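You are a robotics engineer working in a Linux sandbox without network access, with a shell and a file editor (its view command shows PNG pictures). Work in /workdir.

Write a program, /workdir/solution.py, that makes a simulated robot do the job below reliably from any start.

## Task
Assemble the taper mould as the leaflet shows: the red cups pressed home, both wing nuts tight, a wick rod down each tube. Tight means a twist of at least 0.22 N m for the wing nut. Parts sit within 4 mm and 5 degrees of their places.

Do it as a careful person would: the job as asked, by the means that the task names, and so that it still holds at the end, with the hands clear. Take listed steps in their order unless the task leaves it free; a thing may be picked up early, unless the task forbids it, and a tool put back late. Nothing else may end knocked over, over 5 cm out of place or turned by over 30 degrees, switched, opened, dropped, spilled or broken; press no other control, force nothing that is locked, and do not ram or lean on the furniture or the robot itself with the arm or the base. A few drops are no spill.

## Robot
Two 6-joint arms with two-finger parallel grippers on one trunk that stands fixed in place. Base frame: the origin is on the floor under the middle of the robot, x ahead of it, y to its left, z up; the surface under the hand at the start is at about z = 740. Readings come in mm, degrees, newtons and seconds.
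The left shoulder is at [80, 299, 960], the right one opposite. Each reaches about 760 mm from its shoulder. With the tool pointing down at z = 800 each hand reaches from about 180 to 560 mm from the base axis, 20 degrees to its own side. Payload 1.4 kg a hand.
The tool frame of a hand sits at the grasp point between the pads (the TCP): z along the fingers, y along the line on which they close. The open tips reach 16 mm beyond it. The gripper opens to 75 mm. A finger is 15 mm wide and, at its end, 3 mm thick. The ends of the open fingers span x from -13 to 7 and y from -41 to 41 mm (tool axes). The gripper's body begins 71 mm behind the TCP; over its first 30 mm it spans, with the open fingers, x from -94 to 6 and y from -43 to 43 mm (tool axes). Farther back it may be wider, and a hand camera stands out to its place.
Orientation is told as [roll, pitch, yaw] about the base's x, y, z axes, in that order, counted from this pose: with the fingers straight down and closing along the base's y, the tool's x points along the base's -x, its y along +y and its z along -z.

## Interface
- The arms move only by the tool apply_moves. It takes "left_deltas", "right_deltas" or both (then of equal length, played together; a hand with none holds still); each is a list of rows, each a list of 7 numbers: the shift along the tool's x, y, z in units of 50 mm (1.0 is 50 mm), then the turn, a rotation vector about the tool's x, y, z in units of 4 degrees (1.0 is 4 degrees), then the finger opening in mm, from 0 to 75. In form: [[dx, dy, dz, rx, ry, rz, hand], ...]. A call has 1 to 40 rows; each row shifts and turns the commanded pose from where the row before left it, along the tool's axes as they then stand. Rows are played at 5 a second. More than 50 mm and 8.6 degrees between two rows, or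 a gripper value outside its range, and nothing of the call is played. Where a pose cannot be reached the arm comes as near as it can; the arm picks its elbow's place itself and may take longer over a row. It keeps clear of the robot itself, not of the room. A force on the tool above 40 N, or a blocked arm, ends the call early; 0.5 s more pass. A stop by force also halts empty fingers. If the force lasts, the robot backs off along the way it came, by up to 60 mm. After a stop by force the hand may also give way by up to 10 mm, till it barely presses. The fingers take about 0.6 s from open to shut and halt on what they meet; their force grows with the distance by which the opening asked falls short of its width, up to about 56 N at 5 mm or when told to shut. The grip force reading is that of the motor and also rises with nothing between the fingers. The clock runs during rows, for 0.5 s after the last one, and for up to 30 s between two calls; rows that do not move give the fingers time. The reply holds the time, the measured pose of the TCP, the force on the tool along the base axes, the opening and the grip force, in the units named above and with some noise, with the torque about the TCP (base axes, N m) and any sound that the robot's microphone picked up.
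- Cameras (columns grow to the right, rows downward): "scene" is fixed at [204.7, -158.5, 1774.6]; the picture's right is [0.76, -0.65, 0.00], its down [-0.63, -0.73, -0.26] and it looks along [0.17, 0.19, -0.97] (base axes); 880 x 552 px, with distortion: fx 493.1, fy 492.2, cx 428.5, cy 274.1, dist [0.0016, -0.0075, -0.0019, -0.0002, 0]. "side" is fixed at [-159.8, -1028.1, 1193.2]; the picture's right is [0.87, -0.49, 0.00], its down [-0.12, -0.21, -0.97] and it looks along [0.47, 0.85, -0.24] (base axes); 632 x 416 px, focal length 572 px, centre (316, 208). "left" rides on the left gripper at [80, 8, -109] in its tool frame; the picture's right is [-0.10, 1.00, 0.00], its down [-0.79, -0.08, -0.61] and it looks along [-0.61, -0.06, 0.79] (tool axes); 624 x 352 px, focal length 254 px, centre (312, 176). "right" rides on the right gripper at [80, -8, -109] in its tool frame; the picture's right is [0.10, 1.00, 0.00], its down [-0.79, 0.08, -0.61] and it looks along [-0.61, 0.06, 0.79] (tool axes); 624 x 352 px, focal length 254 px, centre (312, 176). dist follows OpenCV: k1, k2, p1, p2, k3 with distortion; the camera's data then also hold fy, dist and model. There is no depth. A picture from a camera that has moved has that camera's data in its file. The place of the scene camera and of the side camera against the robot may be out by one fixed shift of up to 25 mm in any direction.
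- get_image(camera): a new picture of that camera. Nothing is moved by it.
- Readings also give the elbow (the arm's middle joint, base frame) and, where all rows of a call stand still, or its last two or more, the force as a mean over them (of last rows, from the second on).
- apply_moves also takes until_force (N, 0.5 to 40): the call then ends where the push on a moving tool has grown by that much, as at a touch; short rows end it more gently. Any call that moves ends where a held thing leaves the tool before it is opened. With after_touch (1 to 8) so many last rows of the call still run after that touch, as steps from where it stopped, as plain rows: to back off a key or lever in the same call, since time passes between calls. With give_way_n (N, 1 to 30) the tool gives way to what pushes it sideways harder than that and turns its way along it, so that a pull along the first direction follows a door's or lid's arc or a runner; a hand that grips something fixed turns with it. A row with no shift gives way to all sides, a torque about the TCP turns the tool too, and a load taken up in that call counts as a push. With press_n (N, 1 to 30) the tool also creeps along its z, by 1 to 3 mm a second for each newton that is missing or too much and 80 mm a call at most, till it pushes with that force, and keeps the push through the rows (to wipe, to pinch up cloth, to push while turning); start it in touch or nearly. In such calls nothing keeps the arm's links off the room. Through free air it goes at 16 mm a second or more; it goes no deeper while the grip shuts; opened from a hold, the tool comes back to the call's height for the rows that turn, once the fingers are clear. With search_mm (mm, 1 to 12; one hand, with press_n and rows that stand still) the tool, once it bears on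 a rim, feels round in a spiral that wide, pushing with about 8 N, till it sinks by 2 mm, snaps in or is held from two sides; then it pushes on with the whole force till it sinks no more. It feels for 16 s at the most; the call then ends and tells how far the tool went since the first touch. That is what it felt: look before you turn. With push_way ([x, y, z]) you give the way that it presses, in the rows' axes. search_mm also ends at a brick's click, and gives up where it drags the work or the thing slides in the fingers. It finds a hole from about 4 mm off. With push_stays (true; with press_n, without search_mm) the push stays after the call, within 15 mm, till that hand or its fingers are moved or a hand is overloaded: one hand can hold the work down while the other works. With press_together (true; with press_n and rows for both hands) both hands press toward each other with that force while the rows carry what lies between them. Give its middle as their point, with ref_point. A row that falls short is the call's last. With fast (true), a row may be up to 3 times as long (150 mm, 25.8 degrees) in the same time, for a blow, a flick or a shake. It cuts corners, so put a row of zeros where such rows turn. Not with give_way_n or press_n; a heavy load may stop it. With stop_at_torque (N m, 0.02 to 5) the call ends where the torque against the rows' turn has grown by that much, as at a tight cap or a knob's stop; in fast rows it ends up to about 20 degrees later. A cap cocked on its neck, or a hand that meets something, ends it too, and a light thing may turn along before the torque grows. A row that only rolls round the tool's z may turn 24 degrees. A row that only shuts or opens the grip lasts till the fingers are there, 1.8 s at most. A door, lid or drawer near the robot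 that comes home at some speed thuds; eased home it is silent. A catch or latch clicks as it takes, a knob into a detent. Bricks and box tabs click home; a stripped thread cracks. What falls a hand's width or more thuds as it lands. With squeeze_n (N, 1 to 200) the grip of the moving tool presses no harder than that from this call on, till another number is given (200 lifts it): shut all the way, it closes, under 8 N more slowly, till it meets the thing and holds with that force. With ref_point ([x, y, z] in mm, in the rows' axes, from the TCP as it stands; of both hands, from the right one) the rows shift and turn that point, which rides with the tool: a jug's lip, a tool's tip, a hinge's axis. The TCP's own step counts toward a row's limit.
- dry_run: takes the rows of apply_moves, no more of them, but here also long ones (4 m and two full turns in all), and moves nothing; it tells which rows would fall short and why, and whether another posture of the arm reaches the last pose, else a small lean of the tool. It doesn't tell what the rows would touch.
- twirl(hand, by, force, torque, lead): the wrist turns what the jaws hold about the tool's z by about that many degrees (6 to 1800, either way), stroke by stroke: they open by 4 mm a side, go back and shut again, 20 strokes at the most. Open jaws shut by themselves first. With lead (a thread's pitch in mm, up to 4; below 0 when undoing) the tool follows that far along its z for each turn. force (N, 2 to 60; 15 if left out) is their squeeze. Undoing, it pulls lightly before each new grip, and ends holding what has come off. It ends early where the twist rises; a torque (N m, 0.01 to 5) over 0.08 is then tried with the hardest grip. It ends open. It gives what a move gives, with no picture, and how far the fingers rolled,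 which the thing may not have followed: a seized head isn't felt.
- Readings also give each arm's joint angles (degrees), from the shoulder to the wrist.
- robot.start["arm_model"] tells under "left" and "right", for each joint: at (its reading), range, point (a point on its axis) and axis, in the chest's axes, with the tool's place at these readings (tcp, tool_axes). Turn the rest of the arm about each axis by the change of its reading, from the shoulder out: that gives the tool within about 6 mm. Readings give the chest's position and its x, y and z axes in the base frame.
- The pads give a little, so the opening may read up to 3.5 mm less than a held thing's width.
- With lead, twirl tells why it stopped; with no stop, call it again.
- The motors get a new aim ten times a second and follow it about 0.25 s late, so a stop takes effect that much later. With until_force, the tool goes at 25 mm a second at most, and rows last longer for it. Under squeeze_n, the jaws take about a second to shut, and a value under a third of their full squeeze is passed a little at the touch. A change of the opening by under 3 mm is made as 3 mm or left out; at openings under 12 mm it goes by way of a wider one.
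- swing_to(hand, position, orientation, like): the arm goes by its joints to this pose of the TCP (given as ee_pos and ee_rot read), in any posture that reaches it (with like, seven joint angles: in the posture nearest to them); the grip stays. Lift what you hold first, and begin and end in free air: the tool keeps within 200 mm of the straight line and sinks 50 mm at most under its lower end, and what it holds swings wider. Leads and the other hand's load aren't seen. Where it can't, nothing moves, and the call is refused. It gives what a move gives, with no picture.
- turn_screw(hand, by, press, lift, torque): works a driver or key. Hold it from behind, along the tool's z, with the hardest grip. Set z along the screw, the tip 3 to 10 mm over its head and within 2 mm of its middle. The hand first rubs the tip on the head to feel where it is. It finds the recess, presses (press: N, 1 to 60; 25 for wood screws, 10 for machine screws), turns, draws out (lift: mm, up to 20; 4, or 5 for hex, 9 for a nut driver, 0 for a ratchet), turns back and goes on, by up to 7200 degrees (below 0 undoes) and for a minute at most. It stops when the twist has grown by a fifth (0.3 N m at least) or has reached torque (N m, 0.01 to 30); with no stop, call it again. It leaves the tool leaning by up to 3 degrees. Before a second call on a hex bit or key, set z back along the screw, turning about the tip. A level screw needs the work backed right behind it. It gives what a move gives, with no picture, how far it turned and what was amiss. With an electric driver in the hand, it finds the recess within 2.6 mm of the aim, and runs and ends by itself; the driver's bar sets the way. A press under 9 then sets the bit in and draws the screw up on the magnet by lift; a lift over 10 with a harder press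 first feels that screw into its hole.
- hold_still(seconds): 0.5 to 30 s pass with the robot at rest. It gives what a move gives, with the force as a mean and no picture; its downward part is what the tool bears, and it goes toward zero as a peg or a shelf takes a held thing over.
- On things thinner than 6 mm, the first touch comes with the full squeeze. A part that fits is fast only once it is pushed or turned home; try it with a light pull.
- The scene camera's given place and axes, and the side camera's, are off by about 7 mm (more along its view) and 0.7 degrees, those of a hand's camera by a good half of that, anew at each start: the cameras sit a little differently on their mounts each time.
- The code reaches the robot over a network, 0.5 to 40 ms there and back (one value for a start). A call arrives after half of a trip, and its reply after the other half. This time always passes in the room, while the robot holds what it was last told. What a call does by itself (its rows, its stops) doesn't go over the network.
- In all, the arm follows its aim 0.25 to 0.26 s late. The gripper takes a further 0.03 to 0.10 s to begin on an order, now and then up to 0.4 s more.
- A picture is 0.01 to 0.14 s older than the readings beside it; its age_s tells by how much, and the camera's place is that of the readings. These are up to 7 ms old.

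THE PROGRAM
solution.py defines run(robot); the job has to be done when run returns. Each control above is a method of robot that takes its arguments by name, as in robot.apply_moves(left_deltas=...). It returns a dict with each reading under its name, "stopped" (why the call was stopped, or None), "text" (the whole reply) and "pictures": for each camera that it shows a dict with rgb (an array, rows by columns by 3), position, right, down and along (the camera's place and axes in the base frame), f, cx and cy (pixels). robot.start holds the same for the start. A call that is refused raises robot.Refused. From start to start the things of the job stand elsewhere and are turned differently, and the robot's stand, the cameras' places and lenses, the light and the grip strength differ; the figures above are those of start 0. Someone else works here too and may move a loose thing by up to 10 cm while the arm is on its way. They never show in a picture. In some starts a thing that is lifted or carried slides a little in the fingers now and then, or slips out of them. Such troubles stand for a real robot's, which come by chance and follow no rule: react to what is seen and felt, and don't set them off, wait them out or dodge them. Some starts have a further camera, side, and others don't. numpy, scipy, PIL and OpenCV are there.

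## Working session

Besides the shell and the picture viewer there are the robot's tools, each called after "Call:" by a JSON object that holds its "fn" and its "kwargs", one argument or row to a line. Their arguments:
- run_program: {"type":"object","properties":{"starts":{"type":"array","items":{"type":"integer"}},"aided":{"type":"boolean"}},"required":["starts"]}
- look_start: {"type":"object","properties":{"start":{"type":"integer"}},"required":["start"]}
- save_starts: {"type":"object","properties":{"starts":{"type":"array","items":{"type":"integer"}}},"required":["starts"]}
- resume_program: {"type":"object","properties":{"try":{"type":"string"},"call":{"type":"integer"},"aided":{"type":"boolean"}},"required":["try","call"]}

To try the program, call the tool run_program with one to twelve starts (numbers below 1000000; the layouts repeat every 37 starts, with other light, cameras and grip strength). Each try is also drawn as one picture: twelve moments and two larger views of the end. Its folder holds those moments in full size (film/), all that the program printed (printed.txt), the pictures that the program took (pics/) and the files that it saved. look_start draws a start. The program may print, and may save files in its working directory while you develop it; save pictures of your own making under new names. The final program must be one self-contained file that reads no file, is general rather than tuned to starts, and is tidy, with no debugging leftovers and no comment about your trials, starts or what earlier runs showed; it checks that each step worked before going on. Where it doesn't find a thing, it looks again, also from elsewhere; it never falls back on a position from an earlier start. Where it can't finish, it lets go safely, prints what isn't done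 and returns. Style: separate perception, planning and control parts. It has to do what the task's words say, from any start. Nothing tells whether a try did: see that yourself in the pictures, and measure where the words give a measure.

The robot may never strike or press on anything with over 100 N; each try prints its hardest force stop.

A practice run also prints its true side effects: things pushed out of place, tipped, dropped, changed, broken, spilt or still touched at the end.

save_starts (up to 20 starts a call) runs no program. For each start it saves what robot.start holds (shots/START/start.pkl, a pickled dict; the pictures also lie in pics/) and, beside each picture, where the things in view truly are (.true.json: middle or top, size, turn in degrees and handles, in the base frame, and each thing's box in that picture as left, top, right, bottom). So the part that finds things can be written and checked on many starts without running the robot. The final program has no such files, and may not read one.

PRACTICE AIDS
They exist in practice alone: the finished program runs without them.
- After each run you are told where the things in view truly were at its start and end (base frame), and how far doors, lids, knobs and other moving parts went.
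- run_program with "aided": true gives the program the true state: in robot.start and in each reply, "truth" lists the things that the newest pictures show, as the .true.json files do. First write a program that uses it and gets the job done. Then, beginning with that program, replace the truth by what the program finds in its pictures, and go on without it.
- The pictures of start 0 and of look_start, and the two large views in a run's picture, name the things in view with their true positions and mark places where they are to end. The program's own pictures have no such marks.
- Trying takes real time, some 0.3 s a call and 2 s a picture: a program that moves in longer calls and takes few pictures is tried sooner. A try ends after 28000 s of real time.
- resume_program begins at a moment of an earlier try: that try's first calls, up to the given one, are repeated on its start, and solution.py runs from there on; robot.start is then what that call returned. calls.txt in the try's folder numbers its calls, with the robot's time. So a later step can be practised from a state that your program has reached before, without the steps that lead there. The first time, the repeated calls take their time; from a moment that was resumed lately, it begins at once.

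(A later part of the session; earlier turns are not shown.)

```bash
cd /workdir/dev; cat t84.py; cat lg.sh; OMP_NUM_THREADS=1 python3 t84.py 035_start149 l 575 690 | head -120
```

```text
from harness import *
run,side,a,b=sys.argv[1],sys.argv[2],int(sys.argv[3]),int(sys.argv[4]); step=int(sys.argv[5]) if len(sys.argv)>5 else 1
R=[r for r in pickle.load(open(f'/workdir/runs/{run}/rec.pkl','rb')) if r[2][0]==side and a<=r[0]<=b]
for r in R[::step]:
    d=difference(forward(r[3]),forward(r[4]))
    print(r[0],'q',(r[4]/DEG).round().astype(int),'lag',(r[3]-r[4])/DEG,'bias',r[5]/DEG,'gap',d[:3],d[3:]/DEG)
#!/bin/bash
# lg.sh run from to [pattern]
grep -E "${4:-sunk|pressed|settled|INTERR|!!|PUT|TAKE|let go|held|Error}" /workdir/runs/$1/log.txt | sed -E 's/cpu[0-9.]+ //; s/ M \[[^]]*\]//; s/ tyaw -?[0-9]+//; s/ n=[0-9]+//; s/ +/ /g; s/\[ /[/g' | awk -v a=$2 -v b=$3 '$1>=a && $1<=b' | cut -c1-${W:-165}
575 q [-18  40 -31 -24  12  48] lag [-0.  -0.3  1.  -1.6 -0.6 -4. ] bias [ 0.  -0.  -0.3  0.1 -0.   0. ] gap [ 0.2  0.1 -1.9] [ 0.4 -0.2 -4. ]
576 q [-18  40 -31 -24  11  45] lag [-0.1 -0.3  0.8 -0.8 -0.1 -0.8] bias [ 0.  -0.  -0.3  0.1 -0.   0. ] gap [-0.5 -0.2 -0.9] [ 0.  -0.2 -0.9]
577 q [-18  40 -38 -17  11  45] lag [-0.  -1.3  0.6 -0.7  0.1 -0.3] bias [ 0.  -0.  -0.3  0.1 -0.   0. ] gap [ 1.4 -0.2  7.9] [-0.2 -1.4 -0.3]
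580 q [ 65 -10   0   0   0   0] lag [ 0.3 -0.3  0.5  0.5 -0.3 -0.4] bias [ 0.  -0.  -0.3  0.1 -0.   0. ] gap [-2.2 -3.3 -0.8] [-0.6 -0.  -0.1]
602 q [-46  30   7 -86 -10  -8] lag [-0.9  0.4  0.  -0.1 -0.3  0. ] bias [ 0.  -0.  -0.3  0.1 -0.   0. ] gap [-6.6 -5.2 -2.9] [ 0.1  0.3 -1.1]
604 q [-46  30   7 -86 -10  -8] lag [-0.8  0.4 -0.  -0.  -0.3 -0. ] bias [ 0.  -0.  -0.3  0.1 -0.   0. ] gap [-6.4 -5.  -2.8] [ 0.1  0.3 -1. ]
605 q [-45  26   4 -80 -10  -8] lag [-0.4 -1.3 -1.2  1.  -0.   0.1] bias [ 0.  -0.  -0.3  0.1 -0.   0. ] gap [ 0.3 -5.9 16. ] [-1.1 -0.9 -0.4]
606 q [ 65 -10  -1   0   1   0] lag [ 0.5 -0.7  0.5  0.7 -0.2  0.1] bias [ 0.  -0.  -0.3  0.1 -0.   0. ] gap [-3.6 -4.7  0. ] [-0.6  0.1  0.5]
666 q [-47  37 -12 -63  -2  -3] lag [-0.5  0.7 -0.8  0.4 -0.3  0.5] bias [ 0.  -0.  -0.3  0.1 -0.   0. ] gap [-3.3 -5.  -2.4] [-0.1  0.6 -0.3]
668 q [-47  37 -12 -63  -2  -3] lag [-0.5  0.7 -0.8  0.4 -0.3  0.5] bias [ 0.  -0.  -0.3  0.1 -0.   0. ] gap [-3.1 -4.9 -2.3] [-0.1  0.6 -0.3]
669 q [-47  34 -16 -56  -2  -3] lag [-0.1 -1.  -1.5  0.7 -0.   0.3] bias [ 0.  -0.  -0.3  0.1 -0.   0. ] gap [ 3.6 -5.4 16.8] [-1.5 -1.1  0.2]
670 q [-40  44 -26 -44 -32 -51] lag [ 0.   0.8 -1.8  0.9 -0.7  0.3] bias [ 0.  -0.  -0.3  0.1 -0.   0. ] gap [ 1.5 -3.8  1.9] [-0.4  0.6 -0. ]
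672 q [-40  48 -20 -56 -35 -49] lag [-0.1  0.4  0.4 -1.1 -0.7  1.3] bias [ 0.  -0.  -0.3  0.1 -0.   0. ] gap [-2.9 -2.1 -3.3] [-0.6  1.   0.5]
674 q [-40  49 -17 -62 -35 -49] lag [-0.4  0.2 -0.4 -0.1 -0.   1.1] bias [ 0.  -0.  -0.3  0.1 -0.   0. ] gap [-1.6 -3.7  0.7] [-0.2  0.5  0.4]
675 q [-40  50 -17 -62 -37 -49] lag [-0.4  0.1 -0.6 -0.2 -0.2  1.2] bias [ 0.   0.1 -0.3 -0.  -0.   0.7] gap [-0.5 -4.9  2.7] [-0.4  0.4  0.4]
676 q [-39  50 -17 -62 -37 -49] lag [-0.4  0.  -0.7 -0.1  0.   1. ] bias [ 0.   0.1 -0.5 -0.1 -0.1  0.9] gap [-0.3 -5.5  3.4] [-0.4  0.1  0.2]
677 q [-39  51 -17 -64 -37 -49] lag [-0.4  0.3 -0.3 -0.2  0.   0.9] bias [ 0.   0.1 -0.6 -0.1 -0.   0.9] gap [-2.2 -3.5 -1. ] [-0.   0.5  0.2]
678 q [-39  51 -17 -64 -37 -48] lag [-0.4  0.4 -0.4 -0.1  0.1  0.9] bias [ 0.   0.1 -0.6 -0.1 -0.   0.9] gap [-2.  -3.3 -1.1] [0.  0.5 0.3]
680 q [-39  48 -18 -59 -37 -49] lag [-0.1 -1.3 -1.1 -0.  -0.   0.9] bias [ 0.   0.1 -0.6 -0.1 -0.   0.9] gap [ 6.6 -6.8 17.6] [-1.5 -1.2  0.5]
681 q [-63  50 -12 -38  42 -86] lag [-0.6  0.6 -1.   1.1  0.5  0.3] bias [ 0.   0.1 -0.6 -0.1 -0.   0.9] gap [-2.3 -3.3  0.4] [ 0.8 -0.2 -0.4]
683 q [-63  52 -11 -42  42 -86] lag [-0.2  0.3 -1.9  2.1 -0.1  1. ] bias [ 0.   0.1 -0.6 -0.1 -0.   0.9] gap [-0.  -3.8  4.1] [-0.1  0.   0.6]
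684 q [-63  53 -12 -41  41 -86] lag [-0.3  0.7 -2.   1.4 -0.5  0.8] bias [ 0.   0.2 -1.2  1.2 -0.1  1. ] gap [-0.5 -6.5  0.4] [-0.6  0.3  0.3]
685 q [-63  54 -12 -41  41 -86] lag [-0.2  0.5 -2.   1.4 -0.6  0.8] bias [ 0.   0.2 -1.2  1.2 -0.1  1. ] gap [ 0.1 -6.4  1.6] [-0.7  0.2  0.4]
686 q [-63  50 -12 -37  41 -87] lag [-0.1 -0.9 -1.8  2.  -0.3  0.6] bias [ 0.   0.2 -1.2  1.2 -0.1  1. ] gap [ 1.4 -6.3 11.8] [-1.1 -0.2  0.3]
687 q [64 -9 -1  1  0  1] lag [ 0.8 -1.1  0.6  1.1 -0.6  0.3] bias [ 0.   0.2 -1.2  1.2 -0.1  1. ] gap [-4.6 -6.9  1.2] [-0.8 -0.3  1. ]
```

```bash
cd /workdir/dev; cat src/f_parts.py
```

```text
# ======================================================================================================
# Perception: the parts
# ======================================================================================================

WORK_AREA, SEARCH_AREA = np.array([(-250, -480), (250, 480)]), np.array([(-290, -600), (350, 600)])
LEAFLET = corners((-2, -210, 0), (4, 210, 297))
TUBE_RIM, CUP_BORE = 11.1, 13.3
WIRE = np.outer(np.arange(-18, -102, -3.0), EZ)


def mat_colour(view):
    """The mat's log colour in this view; None if too little of it shows."""
    points, signs = colour_marks()
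    points = points[(signs > 0) & view.shows(points)]
    return np.median(np.log(view.sample(view.rgb, view.project(points)) + 12.0), 0) if len(points) > 25 else None


def likeness(view, colour):
    """For each pixel, from -50 to 100, how well it, set against the mat, has the colour of a kind of part."""
    if not view.likenesses:
        tints = cv2.GaussianBlur(np.log(view.rgb + np.float32(12)), (0, 0), 0.7) - np.float32(view.mat_colour)
        red, yellow, light = tints[..., 0] - tints[..., 1], tints[..., 1] - tints[..., 2], tints[..., 2]
        metal = np.min([(light - 0.25) / 2, 0.34 - red, 0.05 - yellow, 0.3 + yellow], 0)
        brass = np.minimum(yellow - 0.33, 0.75 - red)
        margins = {RED: red - 0.66, BRASS: brass, BLUE: -0.3 - yellow, BRIGHT: metal,
                   MIRROR: np.min([0.42 - red, 0.11 - yellow, 0.3 + yellow], 0)}
        view.likenesses = {key: np.clip(margin * 1500, -50, 100).astype(np.int8) for key, margin in margins.items()}
    return view.likenesses[colour]


def find_leaflet(view):
    """The leaflet that leans behind the board, as a list of pieces."""
    x, y, yaw = grid(np.arange(175, 280, 5.0), np.arange(-200, 201, 8.0), np.arange(-16, 17, 4) * DEG)
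    frames = pose(about(EZ, yaw) @ about(EY, 25 * DEG), np.c_[x, y, np.full(len(x), TABLE_TOP)])
    along, up = grid(np.r_[-230, -218, np.linspace(-202, 202, 13), 218, 230], [-20, -8, 8, 20, 50, 80])
    points = carry(frames, np.c_[np.minimum(up, 0), along, np.maximum(up, 0)])
    signs = np.where((abs(along) < 210) & (up > 0), 1, -1)
    scores = (view.sample(likeness(view, BRIGHT), view.project(points)) > 0) * view.shows(points) @ signs
    return [carry(frames[scores.argmax()], LEAFLET)] if scores.max() > 0.3 * (signs > 0).sum() else []


def ground(points):
    """The height of what a part would lie on at these points."""
    height = np.full(points.shape[:-1], TABLE_TOP, np.float32)
    x, y = points[..., 0], points[..., 1]
    for low, high in bounds([BOARD, BASE, BLOCK, RACK] + RESTS):
        if x.max() > low[0] and x.min() < high[0] and y.max() > low[1] and y.min() < high[1]:
            inset = np.minimum(np.minimum(x - low[0], high[0] - x), np.minimum(y - low[1], high[1] - y))
            height = np.maximum(height, np.minimum(high[2], low[2] + 40 * (inset - 1.5)))
    return height


def lowered(kind, frames):
    """The poses, raised or lowered till the part touches the ground."""
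    points = carry(frames, kind.wires)
    return shifted(frames, (ground(points) - points[..., 2]).max(-1)[..., None] * EZ)


def level_around(kind, middle):
    ring = middle + (kind.radius + 4) * heading(np.arange(12) * np.pi / 6)
    return np.ptp(ground(np.r_[ring, (ring + middle) / 2])) < 1


class Patch:
    """The part of a picture round a place, in coarse cells, for trying many poses of a part at once."""

    def __init__(self, view, kind, middle, screens):
        self.view, self.kind = view, kind
        self.side = 2 * int((1.2 * kind.radius + 10) / kind.grain)
        self.cell = kind.grain * view.scale(middle)
        self.origin = view.project(middle) - self.cell * self.side / 2
        pixels = self.origin + self.cell * (np.stack(grid(*[np.arange(self.side)] * 2), 1) + 0.5)
        points = pos(view.camera) + view.ray(pixels) * view.depth(middle)
        near = screens[(screens[:, 0] < points.max(0) + 250).all(1) & (screens[:, 1] > points.min(0) - 250).all(1)]
        self.open = (view.shows_pixels(pixels) & ~view.behind(points, near)).astype(np.float32)
        values = view.sample(likeness(view, MIRROR if kind is TUBE else kind.colour), pixels) / np.float32(100)
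        if kind is TUBE:
            light = np.log(view.sample(view.rgb, pixels)[:, 2] + np.float32(12)).reshape(self.side, -1)
            ridge = cv2.morphologyEx(light, cv2.MORPH_TOPHAT, cv2.getStructuringElement(cv2.MORPH_ELLIPSE, (13, 13)))
            values = np.clip(np.minimum(values, 8 * (ridge.ravel() - 0.2)), -0.5, 1)
        self.values = values * self.open
        self.weight = np.clip(self.cell / 2, 0.2, 2)

    def covered(self, frames, points):
        to_camera = (invert(self.view.camera) @ frames).astype(np.float32)
        seen = carry(to_camera, points)
        shift = self.view.centre - self.origin + self.view.lens_shift_at(self.origin)
        cells = (seen[..., :2] / np.maximum(seen[..., 2:], 1) * np.float32(self.view.focal / self.cell)
                 + np.float32(shift / self.cell))
        cells = np.clip(cells, 0, self.side - 1).astype(np.int32)
        covered = np.zeros((len(frames), self.side ** 2), np.float32)
        covered[np.arange(len(frames))[:, None], cells[..., 0] * self.side + cells[..., 1]] = 1
        return covered

    def scores(self, frames):
        batches = np.array_split(frames, len(frames) // 100 + 1)
        return np.concatenate([self.covered(batch, self.kind.skin) @ self.values for batch in batches])

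    def evidence(self, frame):
        """The share of the part that is in sight, and the share of that which has the part's colour."""
        covered = self.covered(frame[None], self.kind.skin)[0]
        inner, outer = (cv2.dilate(covered.reshape(self.side, -1), np.ones((n, n))).ravel() for n in (5, 9))
        filled, spilt = (cells @ (self.values > 0.34) / max(cells @ self.open, 1) for cells in (covered, outer - inner))
        return covered @ self.open / covered.sum(), filled - spilt * (2 if self.kind is TUBE else 0.5)


def rim_evidence(view, centres, screens=None, axes=np.eye(3)):
    """For tube rims at these centres: the share in sight, and how well a thin bright ring shows there."""
    spokes = heading(np.arange(16) * np.pi / 8) @ axes.T
    light = view.cue(BRIGHT)
    rings = [centres[:, None] + radius * spokes for radius in (TUBE_RIM, TUBE_RIM - 4, TUBE_RIM + 4)]
    rim, inner, outer = (cv2.remap(light, view.project(ring).astype(np.float32), None, cv2.INTER_LINEAR)
                         for ring in rings)
    seen = view.shows(rings[0]) & view.shows(rings[2]) & (unit(pos(view.camera) - rings[0]) @ axes[:, 2] > 0.5)
    if screens is not None:
        seen &= ~view.behind(rings[0].reshape(-1, 3), screens).reshape(seen.shape)
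    ridge = np.clip((rim - np.maximum(inner, outer)) / 0.2, -0.5, 1)
    ridge[view.sample(likeness(view, RED), view.project(rings[0])) > 0] = 0
    return seen.mean(1), 1.2 * (ridge * seen).sum(1) / np.maximum(seen.sum(1), 1)


def wire_evidence(view, frames):
    """For poses of a rod: how many mm of its wire are in sight, and along how many a thin brass line shows."""
    points, brass = carry(frames, WIRE), view.cue(BRASS, 0.7)
    pixels, scales = view.project(points), view.scale(points)
    steps = np.gradient(pixels, axis=-2)
    across = unit(steps[..., ::-1] * (1, -1) + 1e-9) * (2 * scales + 2)[..., None]
    left, middle, right = (view.sample(brass, pixels + side * across) for side in (-1, 0, 1))
    lengths = norm(steps) / scales * view.shows(points)
    return lengths.sum(-1), (lengths * np.clip((middle - np.maximum(left, right)) / 0.15, 0, 1)).sum(-1)


def standing_tubes(view):
    """Poses at which a view shows the rim of a tube that stands on the mat, the clearest first."""
    top = MAT_TOP + 82
    light = view.cue(BRIGHT)
    ridges = (cv2.morphologyEx(light, cv2.MORPH_TOPHAT, np.ones((3 + 2 * int(2 * view.scale(top * EZ)),) * 2)) > 0.15)
    x, y = grid(np.arange(-170, 190, 1.5), np.arange(-400, 400, 1.5))
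    floor, shape = np.c_[x, y, np.full(len(x), top)], (len(np.unique(x)), -1)
    marked = (view.sample(ridges, view.project(floor)) & view.shows(floor)).reshape(shape).astype(np.float32)
    ring = (abs(norm(np.stack(np.mgrid[-9:10, -9:10], -1)) * 1.5 - TUBE_RIM) < 1.0).astype(np.float32)
    votes = cv2.filter2D(marked, -1, ring / ring.sum()).ravel()
    centres = floor[np.argsort(-votes)[:min(4000, (votes > 0.25).sum())]]
    frames = []
    if len(centres):
        share, quality = rim_evidence(view, centres)
        quality = quality * (share > 0.75)
        while quality.max() > 0.5 and len(frames) < 8:
            best = centres[quality.argmax()]
            frames.append(pose(position=best - 41 * EZ))
            quality[norm(centres - best) < 20] = 0
    return frames


def racked_rod(x, yaw=np.pi / 2):
    return pose(about(EZ, yaw), (x, RACK[:, 1].mean(), MAT_TOP - ROD.vertices[:, 2].min()))


def resting_plate():
    return pose(about(EZ, np.pi / 2), np.concatenate(RESTS).mean(0) * (1, 0, 0) + (RESTS[0][:, 2].max() + 4) * EZ)


def standing_rods(view):
    """The poses that suit a view best for rods in the holes of the rack."""
    frames = []
    for x in RACK_HOLES:
        turned = racked_rod(x, np.arange(0, 180, 10) * DEG)
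        if view.shows(pos(turned[0])):
            frames.append(turned[Patch(view, ROD, pos(turned[0]), FIXED_SCREENS).scores(turned).argmax()])
    return frames


def stands(part, kind):
    return part.kind is kind and part.tilt < 25 * DEG


def evidence(view, part, screens):
    """How much of a part a view should show, and how well it does show it there (both from 0 to 1)."""
    if view.depth(part.middle) < 50 or norm(view.project(part.middle) - view.centre) > norm(view.size):
        return 0.0, 0.0
    findings = [] if stands(part, TUBE) else [Patch(view, part.kind, part.middle, screens).evidence(part.frame)]
    if part.kind is TUBE:
        end = part.frame @ pose(about(EX, np.pi * (axis_of(part.frame) @ (pos(view.camera) - part.middle) < 0)))
        x, y = grid(*[np.arange(-2, 2.1, 1.0)] * 2)
        share, quality = rim_evidence(view, carry(end, np.c_[x, y, np.full(len(x), 41)]), screens, rot(end))
        findings.append((share.mean(), quality.max()))
    return max(findings, key=lambda finding: finding[1] * (finding[0] > 0.5))


def blobs(view, kind, known, area):
    """The middle pixels of the patches of a kind's colour that no known piece explains, the largest first."""
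    mask = view.paint(((likeness(view, kind.colour) > 0) & (view.free > 0)).astype(np.uint8), known, 0, 2)
    if view.scale(MAT_TOP * EZ + pos(view.camera) * (1, 1, 0)) > 0.8:
        mask = cv2.morphologyEx(mask, cv2.MORPH_OPEN, np.ones((3, 3)))
    _, _, stats, pixels = cv2.connectedComponentsWithStats(mask)
    places = view.at_height(pixels, MAT_TOP + 10)
    sizes = stats[:, cv2.CC_STAT_AREA] / view.scale(places) ** 2 / (len(kind.skin) * (0.7 * kind.grain) ** 2 / 4)
    inside = ((places[:, :2] > area[0]) & (places[:, :2] < area[1])).all(1)
    order = [i for i in np.argsort(-np.minimum(sizes, 1)) if i and inside[i] and 0.12 < sizes[i] < 6]
    return pixels[order[:8]]


def attitudes(kind, rests, any_way):
    """Orientations to try for a part: as it rests on level ground, or leaning in any way."""
    yaws = about(EZ, np.arange(0, 360, 15 if kind is not PLATE else 5) * DEG)
    resting = np.concatenate([yaws @ swing(up, EZ) for up in rests])
    if not any_way:
        return resting
    yaw, tilt, spin = grid(np.arange(0, 360, 24) * DEG, np.arange(25, 160, 22) * DEG,
                           np.arange(0, 1 if kind.round else 180, 22.5) * DEG)
    return np.r_[resting, about(EZ, yaw) @ about(EX, tilt) @ about(EZ, spin)]


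def nearest_rest(kind, frames):
    """For each pose, the direction that would point up if the part settled, in the board's frame."""
    ups = rot(frames)[..., 2, :]
    rests = np.r_[kind.rests, np.array(kind.rests) * (-1, -1, 1 if kind in (NUT, ROD) else -1)]
    rests = rests + 0 * ups[..., None, :]
    if kind.round:
        rests[..., 1, :] = unit(ups * (1, 1, 0) + 1e-6 * EX)
    nearest = np.take_along_axis(rests, (rests * ups[..., None, :]).sum(-1).argmax(-1)[..., None, None], -2)
    return (rot(frames) @ np.swapaxes(nearest, -1, -2))[..., 0]


def unrest(kind, frames):
    return angle_between(nearest_rest(kind, frames), EZ)


def levelled(kind, frame):
    middle, rotation = carry(frame, kind.middle), swing(nearest_rest(kind, frame), EZ) @ rot(frame)
    return pose(rotation, middle - rotation @ kind.middle)


def hollowness(view, frames):
    """For the end of a cup that faces the camera: how much darker it is inside its rim, and how well it shows.

    The latter is negative where that end is the one that should be closed.
    """
    facing = (unit(pos(view.camera) - pos(frames)) * axis_of(frames)).sum(-1)
    end = 15 * np.sign(facing)[:, None, None] * axis_of(frames)[:, None]
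    spokes = heading(np.arange(16) * np.pi / 8)
    rim, bore = (carry(frames, ring) + end for ring in (14.3 * spokes, np.r_[10.5 * spokes, 6 * spokes[::2]]))
    seen = (view.shows(rim) & (view.sample(likeness(view, RED), view.project(rim)) > 0)).mean(1)
    rim, bore = (np.log(view.sample(view.rgb, view.project(ring))[..., 0] + 12.0) for ring in (rim, bore))
    step = np.percentile(rim, 30, axis=1) - np.percentile(bore, 15, axis=1)
    return np.clip(step / 0.5, 0, 1), np.sign(facing) * np.clip((abs(facing) - 0.25) / 0.3, 0, 1) * seen ** 2


def onto_ray(kind, rotations, eye, ray):
    """The poses with these orientations in which a part touches the ground and has its middle on a ray."""
    frames = lowered(kind, pose(rotations, eye + ray * (MAT_TOP + 5 - eye[2]) / ray[2]))
    for _ in range(2):
        middles = carry(frames, kind.middle)
        frames = lowered(kind, shifted(frames, eye + ray * ((middles[:, 2] - eye[2]) / ray[2])[:, None] - middles))
    return frames


def search_rod(views, eye, ray, screens):
    """The pose of a fallen rod with its flag on a ray. The wire tells which way it lies or leans."""
    def rate_wires(frames):
        findings = [wire_evidence(view, frames) for view in views]
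        return sum(patch.weight * (found - 0.3 * sought) for patch, (sought, found) in zip(patches, findings))

    def rate(frames):
        scores = rate_wires(frames) + sum(patch.weight * patch.scores(frames) for patch in patches) / 2
        ends = carry(frames, ROD.body), carry(frames, WIRE)
        airborne = sum((points[..., 2] - ground(points)).min(-1) for points in ends)
        return scores - abs(scores) * 0.02 * np.clip(airborne - 3, 0, 10)

    def rods(yaw, tilt, spin):
        return onto_ray(ROD, about(EZ, yaw * DEG) @ about(EX, tilt * DEG) @ about(EZ, spin * DEG), eye, ray)

    patches = [Patch(view, ROD, pos(rods(*np.array([[0], [90], [0]]))[0]), screens) for view in views]
    angles = np.stack(grid(np.arange(0, 360, 2.0), np.arange(66, 140, 4.0), (0, 90)))
    angles = angles[:, np.argsort(-rate_wires(rods(*angles)))[:60]]
    for steps in (grid([0], [0], range(0, 180, 30)), grid((-1, 0, 1), (-2, 0, 2), (-15, 0, 15))):
        angles = (angles[:, :, None] + np.array(steps)[:, None]).reshape(3, -1)
        angles = angles[:, np.argsort(-rate(rods(*angles)))[:12]]
    return rods(*angles)[0]


def search_pose(kind, views, eye, ray, screens, random, rests=None):
    """The pose, on the ground and near a ray, at which a part suits the colours in the views best.

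    With rests, only poses in which one of these directions of the part points up are tried.
    """
    def rate(frames):
        scores = sum(patch.weight * patch.scores(frames) for patch in patches)
        for patch in patches * (kind is CUP):
            step, shown = hollowness(patch.view, frames)
            scores += 20 * patch.weight * step * np.maximum(shown, 0) * (axis_of(frames)[:, 2] > 0.5)
        middles = carry(frames, kind.middle)
        unlikely = 0.08 * np.minimum(unrest(kind, frames) / (12 * DEG), 1) + 0.01 * (middles[:, 2] - ground(middles))
        return scores - abs(scores) * unlikely

    if kind is ROD:
        return search_rod(views, eye, ray, screens)
    rough = eye + ray * (MAT_TOP + 5 - eye[2]) / ray[2]
    any_way = rests is None and (kind is NUT or (kind is CUP and not level_around(kind, rough)))
    rests = kind.rests[kind is TUBE:] if rests is None else rests
    frames = onto_ray(kind, attitudes(kind, rests, any_way), eye, ray)
    middle = np.median(carry(frames, kind.middle), 0)
    patches = [Patch(view, kind, middle, screens) for view in views]
    scores = rate(frames)
    for size in (1.0, 0.8, 0.6, 0.4, 0.25):
        kept = np.argsort(-scores)[:int(4 + 20 * size ** 2)]
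        parents = frames[np.resize(kept, 120)]
        steps = random.normal(size=(120, 6)) * size * np.r_[4, 4, 0, np.full(3, min(10, 220 / kind.radius) * DEG)]
        steps[:, 3:5] *= any_way * (random.random((120, 1)) < 0.6)
        children = nudged(parents, steps)
        children = shifted(children, steps[:, :3] + carry(parents, kind.middle) - carry(children, kind.middle))
        children = lowered(kind, children)
        frames, scores = np.r_[frames[kept], children], np.r_[scores[kept], rate(children)]
    return frames[scores.argmax()]


def turn_top_up(part):
    """Makes the open end of a cup, or the upper end of a tube, its top."""
    votes = axis_of(part.frame)[2] + 0.1
    if part.kind is CUP:
        findings = [(*hollowness(view, part.frame[None]), view.scale(part.middle)) for view in part.views]
        seen = sum((2 * step[0] - 1) * shown[0] * scale ** 2 for step, shown, scale in findings)
        votes = 1e-3 * votes + (seen if abs(seen) > part.assurance else part.assurance)
        part.assurance = min(abs(votes), 1.0)
    part.frame = part.frame @ pose(about(EX, np.pi * (part.kind.round and votes < 0)))


def part_edges(view, kind, frame):
    """The edges that a part with this pose shows in a view."""
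    pieces = [carry(frame, piece) for piece in kind.pieces]
    end = np.sign(axis_of(frame) @ (pos(view.camera) - pos(frame)))
    upper = frame if end > 0 else frame @ pose(about(EX, np.pi))
    facing = abs(unit(pos(view.camera) - carry(upper, kind.vertices[:, 2].max() * EZ)) @ axis_of(frame)) > 0.3
    edges = [silhouette_edges(view, pieces[:kind.stout], MIRROR if kind is TUBE else kind.colour)]
    if kind is CUP and end > 0 and facing:
        edges.append(moved_edges(frame, circle_edges(15 * EZ, CUP_BORE, HOLE_IN_WOOD)))
    if kind is TUBE and facing:
        rims = np.r_[circle_edges(41 * EZ, 12, BRIGHT, 32), circle_edges(41 * EZ, 10.2, -np.array(BRIGHT), 32)]
        edges = edges * int(abs(axis_of(frame)[2]) < 0.5) + [moved_edges(upper, rims)]
    if kind is ROD and axis_of(frame)[2] < 0.9:
        edges.append(silhouette_edges(view, pieces[2:], BRASS, 5.0))
    if kind is PLATE:
        holes = [circle_edges((x, 0, 4), 13.3, DARK) for x in SOCKETS]
        edges.append(moved_edges(upper, np.concatenate(holes)))
    return np.concatenate(edges)


def fit_part(part, starts, doubt, screens, reaches=(5, 3, 2), squash=1.0):
    """The best fit of a part to the edges in its views, of those that begin at these poses."""
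    def outline(view, frame):
        edges = part_edges(view, part.kind, frame)
        edges[:, 0, 1] *= squash
        in_socket = (edges[:, 0, 2] < BLOCK_TOP) & (part.place is not None)
        return edges[~view.behind(edges[:, 0], screens) & ~in_socket]

    fits = [fit_pose(part.views, outline, start, doubt, reaches) for start in starts]
    return max(fits, key=lambda fit: 3 * fit.found - fit.sought)


def fit_lying_tube(part, frames, screens):
    """Shifts a lying tube from these poses, along itself and across, to where its edges suit best.

    Its colour tells little, as it mirrors what lies round it.
    """
    def best(frames, across, along):
        sides = unit(np.cross(axis_of(frames), EZ))
        starts = shifted(frames, along[:, None, None] * axis_of(frames) + across[:, None, None] * sides)
        starts = lowered(TUBE, starts.reshape(-1, 4, 4))
        return fit_part(part, starts, spread((5, 5, 0.3), (0.2, 0.2, 10)), screens, (9, 4, 2)).frame[None]

    frames = best(np.array(frames), *grid([-7, 0, 7], [-18, 0, 18]))
    frames = best(frames, *grid([0], np.arange(-30, 31, 6)))
    return best(frames, *grid([-4, 0, 4], [-4, 0, 4]))[0]


def aligned(kind, frame, like):
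    """Of the poses that look the same for a kind of part, the nearest to another."""
    if kind.round and axis_of(frame) @ axis_of(like) < 0:
        frame = frame @ pose(about(EX, np.pi))
    if kind.round:
        return pose(swing(axis_of(like), axis_of(frame)) @ rot(like), pos(frame))
    return frame @ pose(about(EZ, np.pi * (frame[:3, 0] @ like[:3, 0] < 0)))


def outline_share(view, part, screens):
    """The share of a part's outline that a view shows about where it should be."""
    fit = fit_part(replace(part, views=[view]), [part.frame], spread((2, 2, 0.5), (1, 1, 4)), screens)
    return fit.found / max(fit.sought, 20)


def fit_held(view, seat, kind, frame, opening):
    """The pose of a held part in the tool's frame. It is thought to be the given one, but may have slid or swung."""
    close = copy.copy(view)
    close.camera, close.free = seat, np.ones_like(view.free)
    part, screens = Part(kind, frame, [close]), bounds(finger_pieces(opening) + HAND_BODY)
    doubt, pads = spread((1.2, 0.6, 1.2), (1.0, 2.0, 1.0)), pose(position=(-1, 0, 8))
    squash = min((opening + 1) / np.ptp(CUP.vertices[:, 1]), 1) if kind is CUP else 1
    fit = fit_part(part, [frame], doubt, screens, (6, 3, 2), squash)
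    steps = np.array([0] if kind is TUBE else [-1, 0, 1])  # a tube's rim tells too little of its distance
    x, z, swung = grid(4 * steps, 5 * steps, np.arange(-3, 4) * min(250 / kind.radius, 13) * DEG)
    slid = frame @ pose(position=np.outer(np.arange(-9, 10) * kind.radius / 12, EZ))
    for starts in [slid] * kind.round + [pads @ pose(about(EY, swung), np.c_[x, 0 * x, z]) @ invert(pads) @ frame]:
        if fit.share < 0.45:
            other = fit_part(part, starts, doubt, screens, (6, 3, 2), squash)
            fit = other if other.share > 0.55 and other.found > fit.found + 15 else fit
    return fit
```

```bash
cd /workdir/dev; cat src/g_workspace.py
```

```text
# ======================================================================================================
# Perception: what is known of the table
# ======================================================================================================

SEATED = 0.6  # the share of its outline that a rod or a nut shows at least when it sits right
MOST_ROD_TURN = 3.5 * DEG
ON_THE_THREAD = np.outer(np.linspace(THREAD_END - THREAD_START, 0, 4), EZ)
ON_THE_RIM = 6.5 * heading(np.arange(8) * np.pi / 4) + 7.3 * EZ
COCKED = pose(about(EZ, np.arange(24) * 30 * DEG) @ about(EX, np.repeat([30, 50], 12) * DEG), 5 * EZ)


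class Interrupted(Exception):
    """A step didn't go as planned."""


class Workspace:
    """The parts that lie about or sit in the mould, kept up to date from every picture."""

    def __init__(self, board, random):
        self.random, self.platform = random, carry(invert(board), PLATFORM)
        self.parts, self.held, self.leaflet, self.views, self.mat_colours = [], None, None, [], {}
        self.lost = {kind: MAT_TOP * EZ for kind in KINDS}  # where to begin a search that is due
        self.sought = None  # the kind that is being searched for

    def loose(self, kind):
        return [part for part in self.parts if part.kind is kind and part.place is None]

    def mounted(self, kind):
        return {part.place: part for part in self.parts if part.kind is kind and part.place is not None}

    def slack(self):
        return [part for part in self.parts if part.slack]

    def free_places(self, kind):
        return [place for place in range(kind.count) if place not in self.mounted(kind)]

    def missing(self, kind):
        return sum(part.kind is kind and not part.doubtful for part in self.parts + [self.held] if part) < kind.count

    def lose(self, part):
        self.lost[part.kind] = part.middle
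        if part in self.parts:
            self.parts.remove(part)

    def pieces(self, but=None):
        return [piece for part in self.parts if part is not but for piece in part.pieces]

    def pieces_in_mould(self):
        return [piece for part in self.parts if part.place is not None for piece in part.pieces]

    def screens(self, but=None):
        return np.r_[FIXED_SCREENS, bounds(self.pieces(but), -1)]

    def prepare(self, view, camera):
        """Readies a view for judging colours. Tells whether that worked."""
        colour = mat_colour(view)
        view.mat_colour = self.mat_colours[camera] = self.mat_colours.get(camera) if colour is None else colour
        if view.mat_colour is not None and self.leaflet is None:
            self.leaflet = find_leaflet(view)
        view.hide((self.leaflet or []) + [self.platform], 4)
        return view.mat_colour is not None

    def disturb(self, part):
        """Forgets the pictures so far, as a part may have moved since."""
        self.views, part.views, part.sharp = [], [], False

    def take_in(self, view):
        """Drops the parts that a new view belies, and adds those that it shows besides."""
        self.views = self.views[-15:] + [view]
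        for part in [part for part in self.parts if part.place is None]:
            share, quality = evidence(view, part, self.screens(part))
            if share > 0.5 and quality < 0.5 and outline_share(view, part, self.screens(part)) > 0.36:
                quality = 0.5
            closest = all(view.scale(part.middle) > 1.2 * other.scale(part.middle) for other in part.views)
            if share > 0.6 and quality < (0.5 if closest else 0.4 if view.scale(part.middle) > 1.1 else 0.15):
                self.lose(part)
            elif share > 0.5 and quality > 0.4:
                self._add_view(part, view)
        self._find_mounted(view)
        self._consider(Part(PLATE, resting_plate()), view)
        for frame in standing_rods(view):
            self._consider(Part(ROD, frame), view)
        for kind in KINDS:
            if self._expects(kind):
                self._seek(kind, view)
        for frame in standing_tubes(view):
            self._consider(Part(TUBE, frame), view)

    def _expects(self, kind):
        """Whether a further part of a kind may lie about. One that seems to be known may yet prove a mistake."""
        held = self.held is not None and self.held.kind is kind
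        return self.missing(kind) if kind is PLATE else len(self.mounted(kind)) + held < kind.count

    def _seek(self, kind, view):
        tried, area = [], SEARCH_AREA if kind is self.sought else WORK_AREA
        for _ in range(10):
            known = self.pieces() + POSTS + [BASE, BLOCK] * (kind in (TUBE, PLATE))
            fresh = [pixel for pixel in blobs(view, kind, known, area) if all(norm(pixel - old) > 3 for old in tried)]
            if not fresh:
                return
            tried.append(fresh[0])
            frame = search_pose(kind, [view], pos(view.camera), view.ray(fresh[0]), self.screens(), self.random)
            self._consider(Part(kind, frame), view)

    def _consider(self, part, view):
        if not self._expects(part.kind) or any(norm(other.middle - part.middle) < 20 for other in self.parts):
            return
        screens = self.screens()
        share, quality = evidence(view, part, screens)
        if share > 0.35 and quality > 0.5 and (part.kind is not PLATE or outline_share(view, part, screens) > 0.3):
            for other in self.views:
                share, quality = evidence(other, part, screens)
                if other is view or (share > 0.5 and quality > 0.4):
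                    self._add_view(part, other)
            turn_top_up(part)
            self.parts.append(part)

    @staticmethod
    def _add_view(part, view):
        """Keeps the three views that tell most: close ones, and those from other sides."""
        left, part.views, part.sharp = part.views + [view], [], False
        while left and len(part.views) < 3:
            def worth(candidate):
                apart = [angle_between(pos(candidate.camera) - part.middle, pos(kept.camera) - part.middle)
                         for kept in part.views]
                return candidate.scale(part.middle) * (0.4 + min(apart + [0.6]))
            part.views.append(left.pop(int(np.argmax([worth(candidate) for candidate in left]))))

    def _fit_seated(self, part, seats, views):
        """The best fit of a nut or a rod at any turn and at one of these offsets from its place."""
        screens, points = self.screens(part), pos(PLACES[part.kind][part.place]) + seats
        frames = pose(about(EZ, np.arange(0, 180, 5) * DEG)[:, None], points).reshape(-1, 4, 4)
        scores = sum(Patch(view, part.kind, part.middle, screens).scores(frames) for view in views)
        doubt = spread((0.6, 0.6, 1.5), (1, 1, 5))
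        return fit_part(Part(part.kind, part.frame, views), frames[np.argsort(-scores)[:12]], doubt, screens)

    def _shown_in_place(self, part, view):
        """How much of a mounted part a view should show, and how well its colour and its outline do show there.

        Takes note of how a nut or a rod is turned, how high a nut stands, and how a cup or a rod has caught on a rim.
        """
        screens = self.screens(part)
        if part.kind is CUP and not part.fast and view.shows(part.middle):
            seated = replace(part, frame=PLACES[CUP][part.place], views=[view])
            cocked = fit_part(seated, seated.frame @ COCKED, spread((3, 3, 1.5), 10), screens)
            part.frame = cocked.frame if cocked.share > outline_share(view, seated, screens) + 0.22 else seated.frame
        if part.kind in (NUT, ROD) and view.shows(part.middle):
            place, views = pos(PLACES[part.kind][part.place]), part.views[-2:] + [view]
            if part.kind is NUT:
                fit = self._fit_seated(part, ON_THE_THREAD, [view])
                place = np.r_[place[:2], np.clip(pos(fit.frame)[2], THREAD_END, THREAD_START)]
            else:
                fit, caught = (self._fit_seated(part, seats, views) for seats in (np.zeros((1, 3)), ON_THE_RIM))
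                if caught.share > fit.share + 0.1:
                    fit, place = caught, pos(caught.frame)
                part.views, part.sharp = views, True
            part.frame = pose(about(EZ, yaw_of(fit.frame)), place)
        return *evidence(view, part, screens), outline_share(view, part, screens)

    def confirm(self, part, view):
        """Checks in a view that a part sits in its place, and that the flag of a rod stands crosswise."""
        part.checked = False
        share, quality, outline = (0, 0, 0) if view is None else self._shown_in_place(part, view)
        if share > 0.3:
            if quality < 0.2 and outline < 0.3:
                self.lose(part)
                raise Interrupted(f"the {part.kind.name} isn't in its place")
            turned = part.kind is ROD and part.fast and abs(np.sin(yaw_of(part.frame))) > np.sin(MOST_ROD_TURN)
            caught = part.kind in (CUP, ROD) and norm(pos(part.frame) - pos(PLACES[part.kind][part.place])) > 3
            loose = part.kind is ROD or (part.kind is NUT and pos(part.frame)[2] > THREAD_START - 3)
            part.checked = not (turned or caught or (loose and outline < SEATED))
            part.doubts = 0 if part.checked else part.doubts + 1

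    def _find_mounted(self, view):
        """Looks in their places for missing parts of the kind whose turn it is."""
        for kind in [kind for kind in ORDER if self.free_places(kind)][:1]:
            for place in self.free_places(kind):
                part = Part(kind, PLACES[kind][place], place=place, checked=True)
                if (self.missing(kind) or kind is ROD) and view.shows(part.middle) and view.scale(part.middle) > 0.7:
                    share, quality, outline = self._shown_in_place(part, view)
                    if share > (0.3 if kind is PLATE else 0.55) and min(quality, outline) > 0.55:
                        self.parts.append(part)

    def sharpen(self, part):
        """Finds a loose part's pose as well as its views allow."""
        kind, screens, before = part.kind, self.screens(part), part.frame
        if part.sharp or not part.views or part not in self.parts:
            return
        if stands(part, ROD):
            starts, doubt = [pose(swing(axis_of(before), EZ) @ rot(before), pos(before))], spread(2, (0.2, 0.2, 10))
        else:
            starts = [before] if stands(part, TUBE) or kind is PLATE else self._likely_poses(part, screens)
            resting = unrest(kind, starts[0]) < {NUT: 0, ROD: 3.5}.get(kind, 9) * DEG
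            starts = [lowered(kind, levelled(kind, starts[0]))] if resting else starts
            doubt = spread((3, 3, 0.3), (0.2, 0.2, 8)) if resting else spread((2, 2, 1.5), 8)
        if kind is TUBE and not stands(part, TUBE):
            starts = [fit_lying_tube(part, starts + [before], screens)]
        fit = fit_part(part, [aligned(kind, start, before) for start in starts], doubt, screens)
        part.frame, part.sharp, part.clarity = aligned(kind, fit.frame, before), True, fit.found / max(fit.sought, 30)
        if kind is CUP:
            turn_top_up(part)
        self.parts = [other for other in self.parts
                      if other is part or other not in self.loose(kind) or other.overlap(part) < 0.3]

    def clearest(self, kind):
        """The loose parts of a kind, their poses sharpened. Of too many, the least clear ones are left out."""
        for part in self.loose(kind):
            self.sharpen(part)
        return sorted(self.loose(kind), key=lambda part: -part.clarity)[:len(self.free_places(kind))]

    def _likely_poses(self, part, screens):
        """The pose that suits the colours best; for a nut, also the best one for each way that it can rest."""
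        eye = pos(part.views[0].camera)
        return [search_pose(part.kind, part.views, eye, part.middle - eye, screens, self.random, rests)
                for rests in [None] + [NUT.rests[:1], NUT.rests[1:2], NUT.rests[2:]] * (part.kind is NUT)]
```

```bash
cd /workdir/dev; cat src/c_kinematics.py
```

```text
# ======================================================================================================
# Kinematics
# ======================================================================================================
# Joints are counted alike for both arms: azimuth, shoulder, elbow, wrist pitch, wrist lean, roll. At zero
# the upper arm stands upright, the forearm points ahead and the fingers point down.

SIDES = {"left": 1, "right": -1}
SHOULDER_OFFSET, UPPER_ARM, FOREARM, WRIST_LINK = 20.0, 264.0, 252.24, 74.0
WRIST_TO_TCP = np.array([44.0, 0.0, 166.3])
FINGERS_DOWN = np.diag([-1.0, 1.0, -1.0])
JOINT_ZERO = np.array([0, 0, 103.76, 76.24, 90, 0]) * DEG
JOINT_LOW = np.array([-148, -88, 2, -88, 2, -118]) * DEG - JOINT_ZERO
JOINT_HIGH = np.array([148, 118, 175, 88, 178, 118]) * DEG - JOINT_ZERO
LINK_WEIGHTS = np.array([1.4, 1.0, 0.45, 0.4, 0.7]) * 9.81e-3


def shoulder_frame(side):
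    return pose(position=(60, 300 * SIDES[side], 960))


def read_pose(position, angles):
    return pose(Rotation.from_euler("xyz", angles, degrees=True).as_matrix() @ FINGERS_DOWN, position)


def pose_angles(frame):
    return Rotation.from_matrix(rot(frame) @ FINGERS_DOWN).as_euler("xyz", degrees=True)


def read_joints(side, angles):
    mirror = SIDES[side]
    return (np.delete(angles, 2) * DEG - JOINT_ZERO) * [-mirror, 1, 1, 1, mirror, mirror]


def chain(joints):
    """Points and axes of the six joints, and the tool's pose, in the shoulder's frame."""
    azimuth, shoulder, elbow, pitch, lean, roll = np.moveaxis(joints, -1, 0)
    plane = about(EZ, azimuth)
    upper, fore, link = (plane @ about(EY, a) for a in (shoulder, shoulder + elbow, shoulder + elbow + pitch))
    tool = link @ about(EX, lean) @ about(EZ, roll) @ FINGERS_DOWN
    points = np.cumsum([0 * plane[..., 0], SHOULDER_OFFSET * plane[..., 0], UPPER_ARM * upper[..., 2],
                        FOREARM * fore[..., 0], -WRIST_LINK * link[..., 2], 0 * plane[..., 0]], 0)
    axes = [plane[..., 2], plane[..., 1], plane[..., 1], plane[..., 1], link[..., 0], -tool[..., 2]]
    return np.moveaxis(points, 0, -2), np.stack(axes, -2), pose(tool, points[-1] + tool @ WRIST_TO_TCP)


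def forward(joints):
    return chain(joints)[2]


def inverse(tool):
    """Joints for tool poses in the shoulder's frame, and how much farther the arm could stretch."""
    wrist = pos(tool) - rot(tool) @ WRIST_TO_TCP
    azimuth = np.arctan2(wrist[..., 1], wrist[..., 0])
    m = about(EZ, -azimuth) @ rot(tool) @ FINGERS_DOWN
    pitch = np.arctan2(m[..., 0, 2], m[..., 2, 2])
    out = norm(wrist[..., :2]) - SHOULDER_OFFSET + WRIST_LINK * np.sin(pitch)
    up = wrist[..., 2] + WRIST_LINK * np.cos(pitch)
    span = np.hypot(out, up)
    bend = np.arccos(np.clip((span ** 2 - UPPER_ARM ** 2 - FOREARM ** 2) / (2 * UPPER_ARM * FOREARM), -1, 1))
    shoulder = np.arctan2(out, up) - np.arctan2(FOREARM * np.sin(bend), UPPER_ARM + FOREARM * np.cos(bend))
    elbow = bend - np.pi / 2
    joints = [azimuth, shoulder, elbow, pitch - shoulder - elbow, -np.arcsin(np.clip(m[..., 1, 2], -1, 1)),
              np.arctan2(m[..., 1, 0], m[..., 1, 1])]
    return np.stack(joints, -1), UPPER_ARM + FOREARM - span


def jacobian(joints, point=(0, 0, 0)):
    """Shift of a point that rides with the tool, and the tool's turn, for each joint (6 x 6)."""
    points, axes, tool = chain(joints)
    lever = carry(tool, point)[..., None, :] - points
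    return np.swapaxes(np.concatenate([np.cross(axes, lever), axes], -1), -1, -2)


def shifting(joints, shift):
    """The change of the joints that shifts the tool without turning it, as reckoned for a small shift."""
    slopes = jacobian(joints) * np.repeat([1, 1000], 3)[:, None]
    crosswise, motion = np.swapaxes(slopes, -1, -2), np.concatenate([shift, 0 * shift], -1)[..., None]
    return (crosswise @ np.linalg.solve(slopes @ crosswise + 100 * np.eye(6), motion + 0 * slopes[..., :1]))[..., 0]


def gravity_torques(joints):
    """The torque in N m that the arm's own weight puts on each joint."""
    points, axes, tool = chain(joints)
    hand = points[..., 4:5, :] + (rot(tool) @ (5, 0, 70))[..., None, :]
    centres = np.concatenate([(points[..., 1:4, :] + points[..., 2:5, :]) / 2, points[..., 4:5, :], hand], -2)
    beyond = np.arange(5) >= np.array([0, 0, 1, 2, 4, 4])[:, None]
    levers = ((centres[..., None, :, :] - points[..., None, :]) * (beyond * LINK_WEIGHTS)[..., None]).sum(-2)
    return (np.cross(levers, -EZ) * axes).sum(-1)


class ArmModel:
    """Where an arm and its camera truly are for given readings; learnt from sightings of the board.

    The unknowns are the shoulder's pose, the joints' offsets, their sag under the arm's weight, their play
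    (which takes the side on which they lag behind their command), and the camera's seat on the hand. The
    readings are true to the TCP's place with the joints at zero; the joints make up for what the offsets do to it.
    """

    BASE, OFFSET, SAG, PLAY, SEAT = (slice(i, i + 6) for i in range(0, 30, 6))
    EXPECTED = np.r_[0, 0, 0, np.r_[0, -0.9, 0, np.zeros(6), 0, 0.045, 0.03, 0.4, 0.65, 0.05,
                                    -0.16, -0.045, -0.02, -0.015, -0.05, -0.04] * DEG, np.zeros(6)]
    SPREAD = np.r_[18, 18, 8, np.r_[0.6, 0.6, 1.0, 1.5, 1.0, 1.0, 4.0, 3.0, 4.0, 0.01, 0.04, 0.04, 0.25, 0.3, 0.3,
                                    0.03, 0.02, 0.03, 0.03, 0.03, 0.04] * DEG, 4, 4, 4, np.full(3, 0.45 * DEG)]
    MADE_UP = -jacobian(np.zeros(6))[:3].T
    UNEXPLAINED = np.diag(np.r_[np.full(3, 0.35), np.full(3, 0.06 * DEG)] ** 2)

    def __init__(self, shoulder, camera_seat):
        self.nominal_shoulder, self.nominal_seat = shoulder, camera_seat
        self.values, self.covariance = self.EXPECTED.copy(), np.diag(self.SPREAD ** 2)
        self.sightings, self.seat_sightings = [], []

    def shoulder(self, values=None):
        return nudged(self.nominal_shoulder, (self.values if values is None else values)[..., self.BASE])

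    def seat(self, values=None):
        return nudged(self.nominal_seat, (self.values if values is None else values)[..., self.SEAT])

    def play(self, lags, values=None):
        return (self.values if values is None else values)[..., self.PLAY] * np.tanh(lags / (0.15 * DEG))

    def true_joints(self, joints, lags=0.0, values=None):
        v = self.values if values is None else values
        joints = joints + shifting(joints, v[..., self.OFFSET] @ self.MADE_UP)
        return joints + v[..., self.OFFSET] + v[..., self.SAG] * gravity_torques(joints) + self.play(lags, values)

    def tool(self, joints, lags=0.0, values=None):
        return self.shoulder(values) @ forward(self.true_joints(joints, lags, values))

    def camera(self, joints, lags, values=None):
        return self.tool(joints, lags, values) @ self.seat(values)

    def solve(self, tool, refinements=4):
        """For true poses of the tool: the joints as read and as they truly stand, and the stretch that is left."""
        goal, offsets = invert(self.shoulder()) @ tool, self.values[self.OFFSET]
        true, stretch = inverse(goal)
        aim = shifted(forward(true - offsets - self.values[self.SAG] * gravity_torques(true)), -offsets @ self.MADE_UP)
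        for _ in range(refinements):
            aim = nudged(aim, difference(goal, forward(self.true_joints(inverse(aim)[0]))))
        joints, read_stretch = inverse(aim)
        return joints, true, np.minimum(stretch, read_stretch)

    def _camera_slopes(self, joints, lags):
        steps = np.diag(self.SPREAD * 1e-3)
        moved = self.camera(joints[..., None, :], lags[..., None, :], self.values + steps)
        change = difference(moved, self.camera(joints, lags)[..., None, :, :]) / np.diag(steps)[:, None]
        return np.swapaxes(change, -1, -2)

    def _unexplained(self, joints, lags):
        """What the model leaves open; more where a joint is held back, as at its end."""
        strains = self._camera_slopes(joints, lags)[:, self.OFFSET] * 0.5 * np.maximum(abs(lags) - 3 * DEG, 0)
        return self.UNEXPLAINED + strains @ strains.T

    def camera_doubt(self, joints, lags):
        slopes = self._camera_slopes(joints, lags)
        return slopes @ self.covariance @ slopes.T + self._unexplained(joints, lags)

    def learn_seat(self, seat, information):
        self.seat_sightings.append((seat, information))
        self._refit()

    def learn(self, joints, lags, camera, information):
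        weight = np.linalg.solve(np.eye(6) + information @ self._unexplained(joints, lags), information)
        self.sightings.append((joints, lags, camera, weight))
        del self.sightings[12:-48]
        self._refit()

    def _refit(self):
        """Sightings count the more, the nearer their posture is to the latest one and the better they agree."""
        for _ in range(3):
            normal = np.diag(self.SPREAD ** -2.0)
            pull = normal @ (self.EXPECTED - self.values)
            for seat, information in self.seat_sightings:
                weight = information / len(self.seat_sightings)
                normal[self.SEAT, self.SEAT] += weight
                pull[self.SEAT] += weight @ difference(seat, self.seat())
            if self.sightings:
                joints, lags, cameras, weights = map(np.array, zip(*self.sightings))
                slopes, errors = self._camera_slopes(joints, lags), difference(cameras, self.camera(joints, lags))
                weights = weights / (1 + (norm(joints - joints[-1]) / (20 * DEG)) ** 2)[:, None, None]
                misfit = np.einsum("ni,nij,nj->n", errors, weights, errors)
                weights = weights / (1 + misfit / (20 + 3 * np.median(misfit)))[:, None, None]
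                weighted = np.swapaxes(slopes, 1, 2) @ weights
                normal += (weighted @ slopes).sum(0)
                pull += (weighted @ errors[..., None]).sum(0)[:, 0]
            self.covariance = np.linalg.inv(normal)
            self.values = self.values + self.covariance @ pull
```

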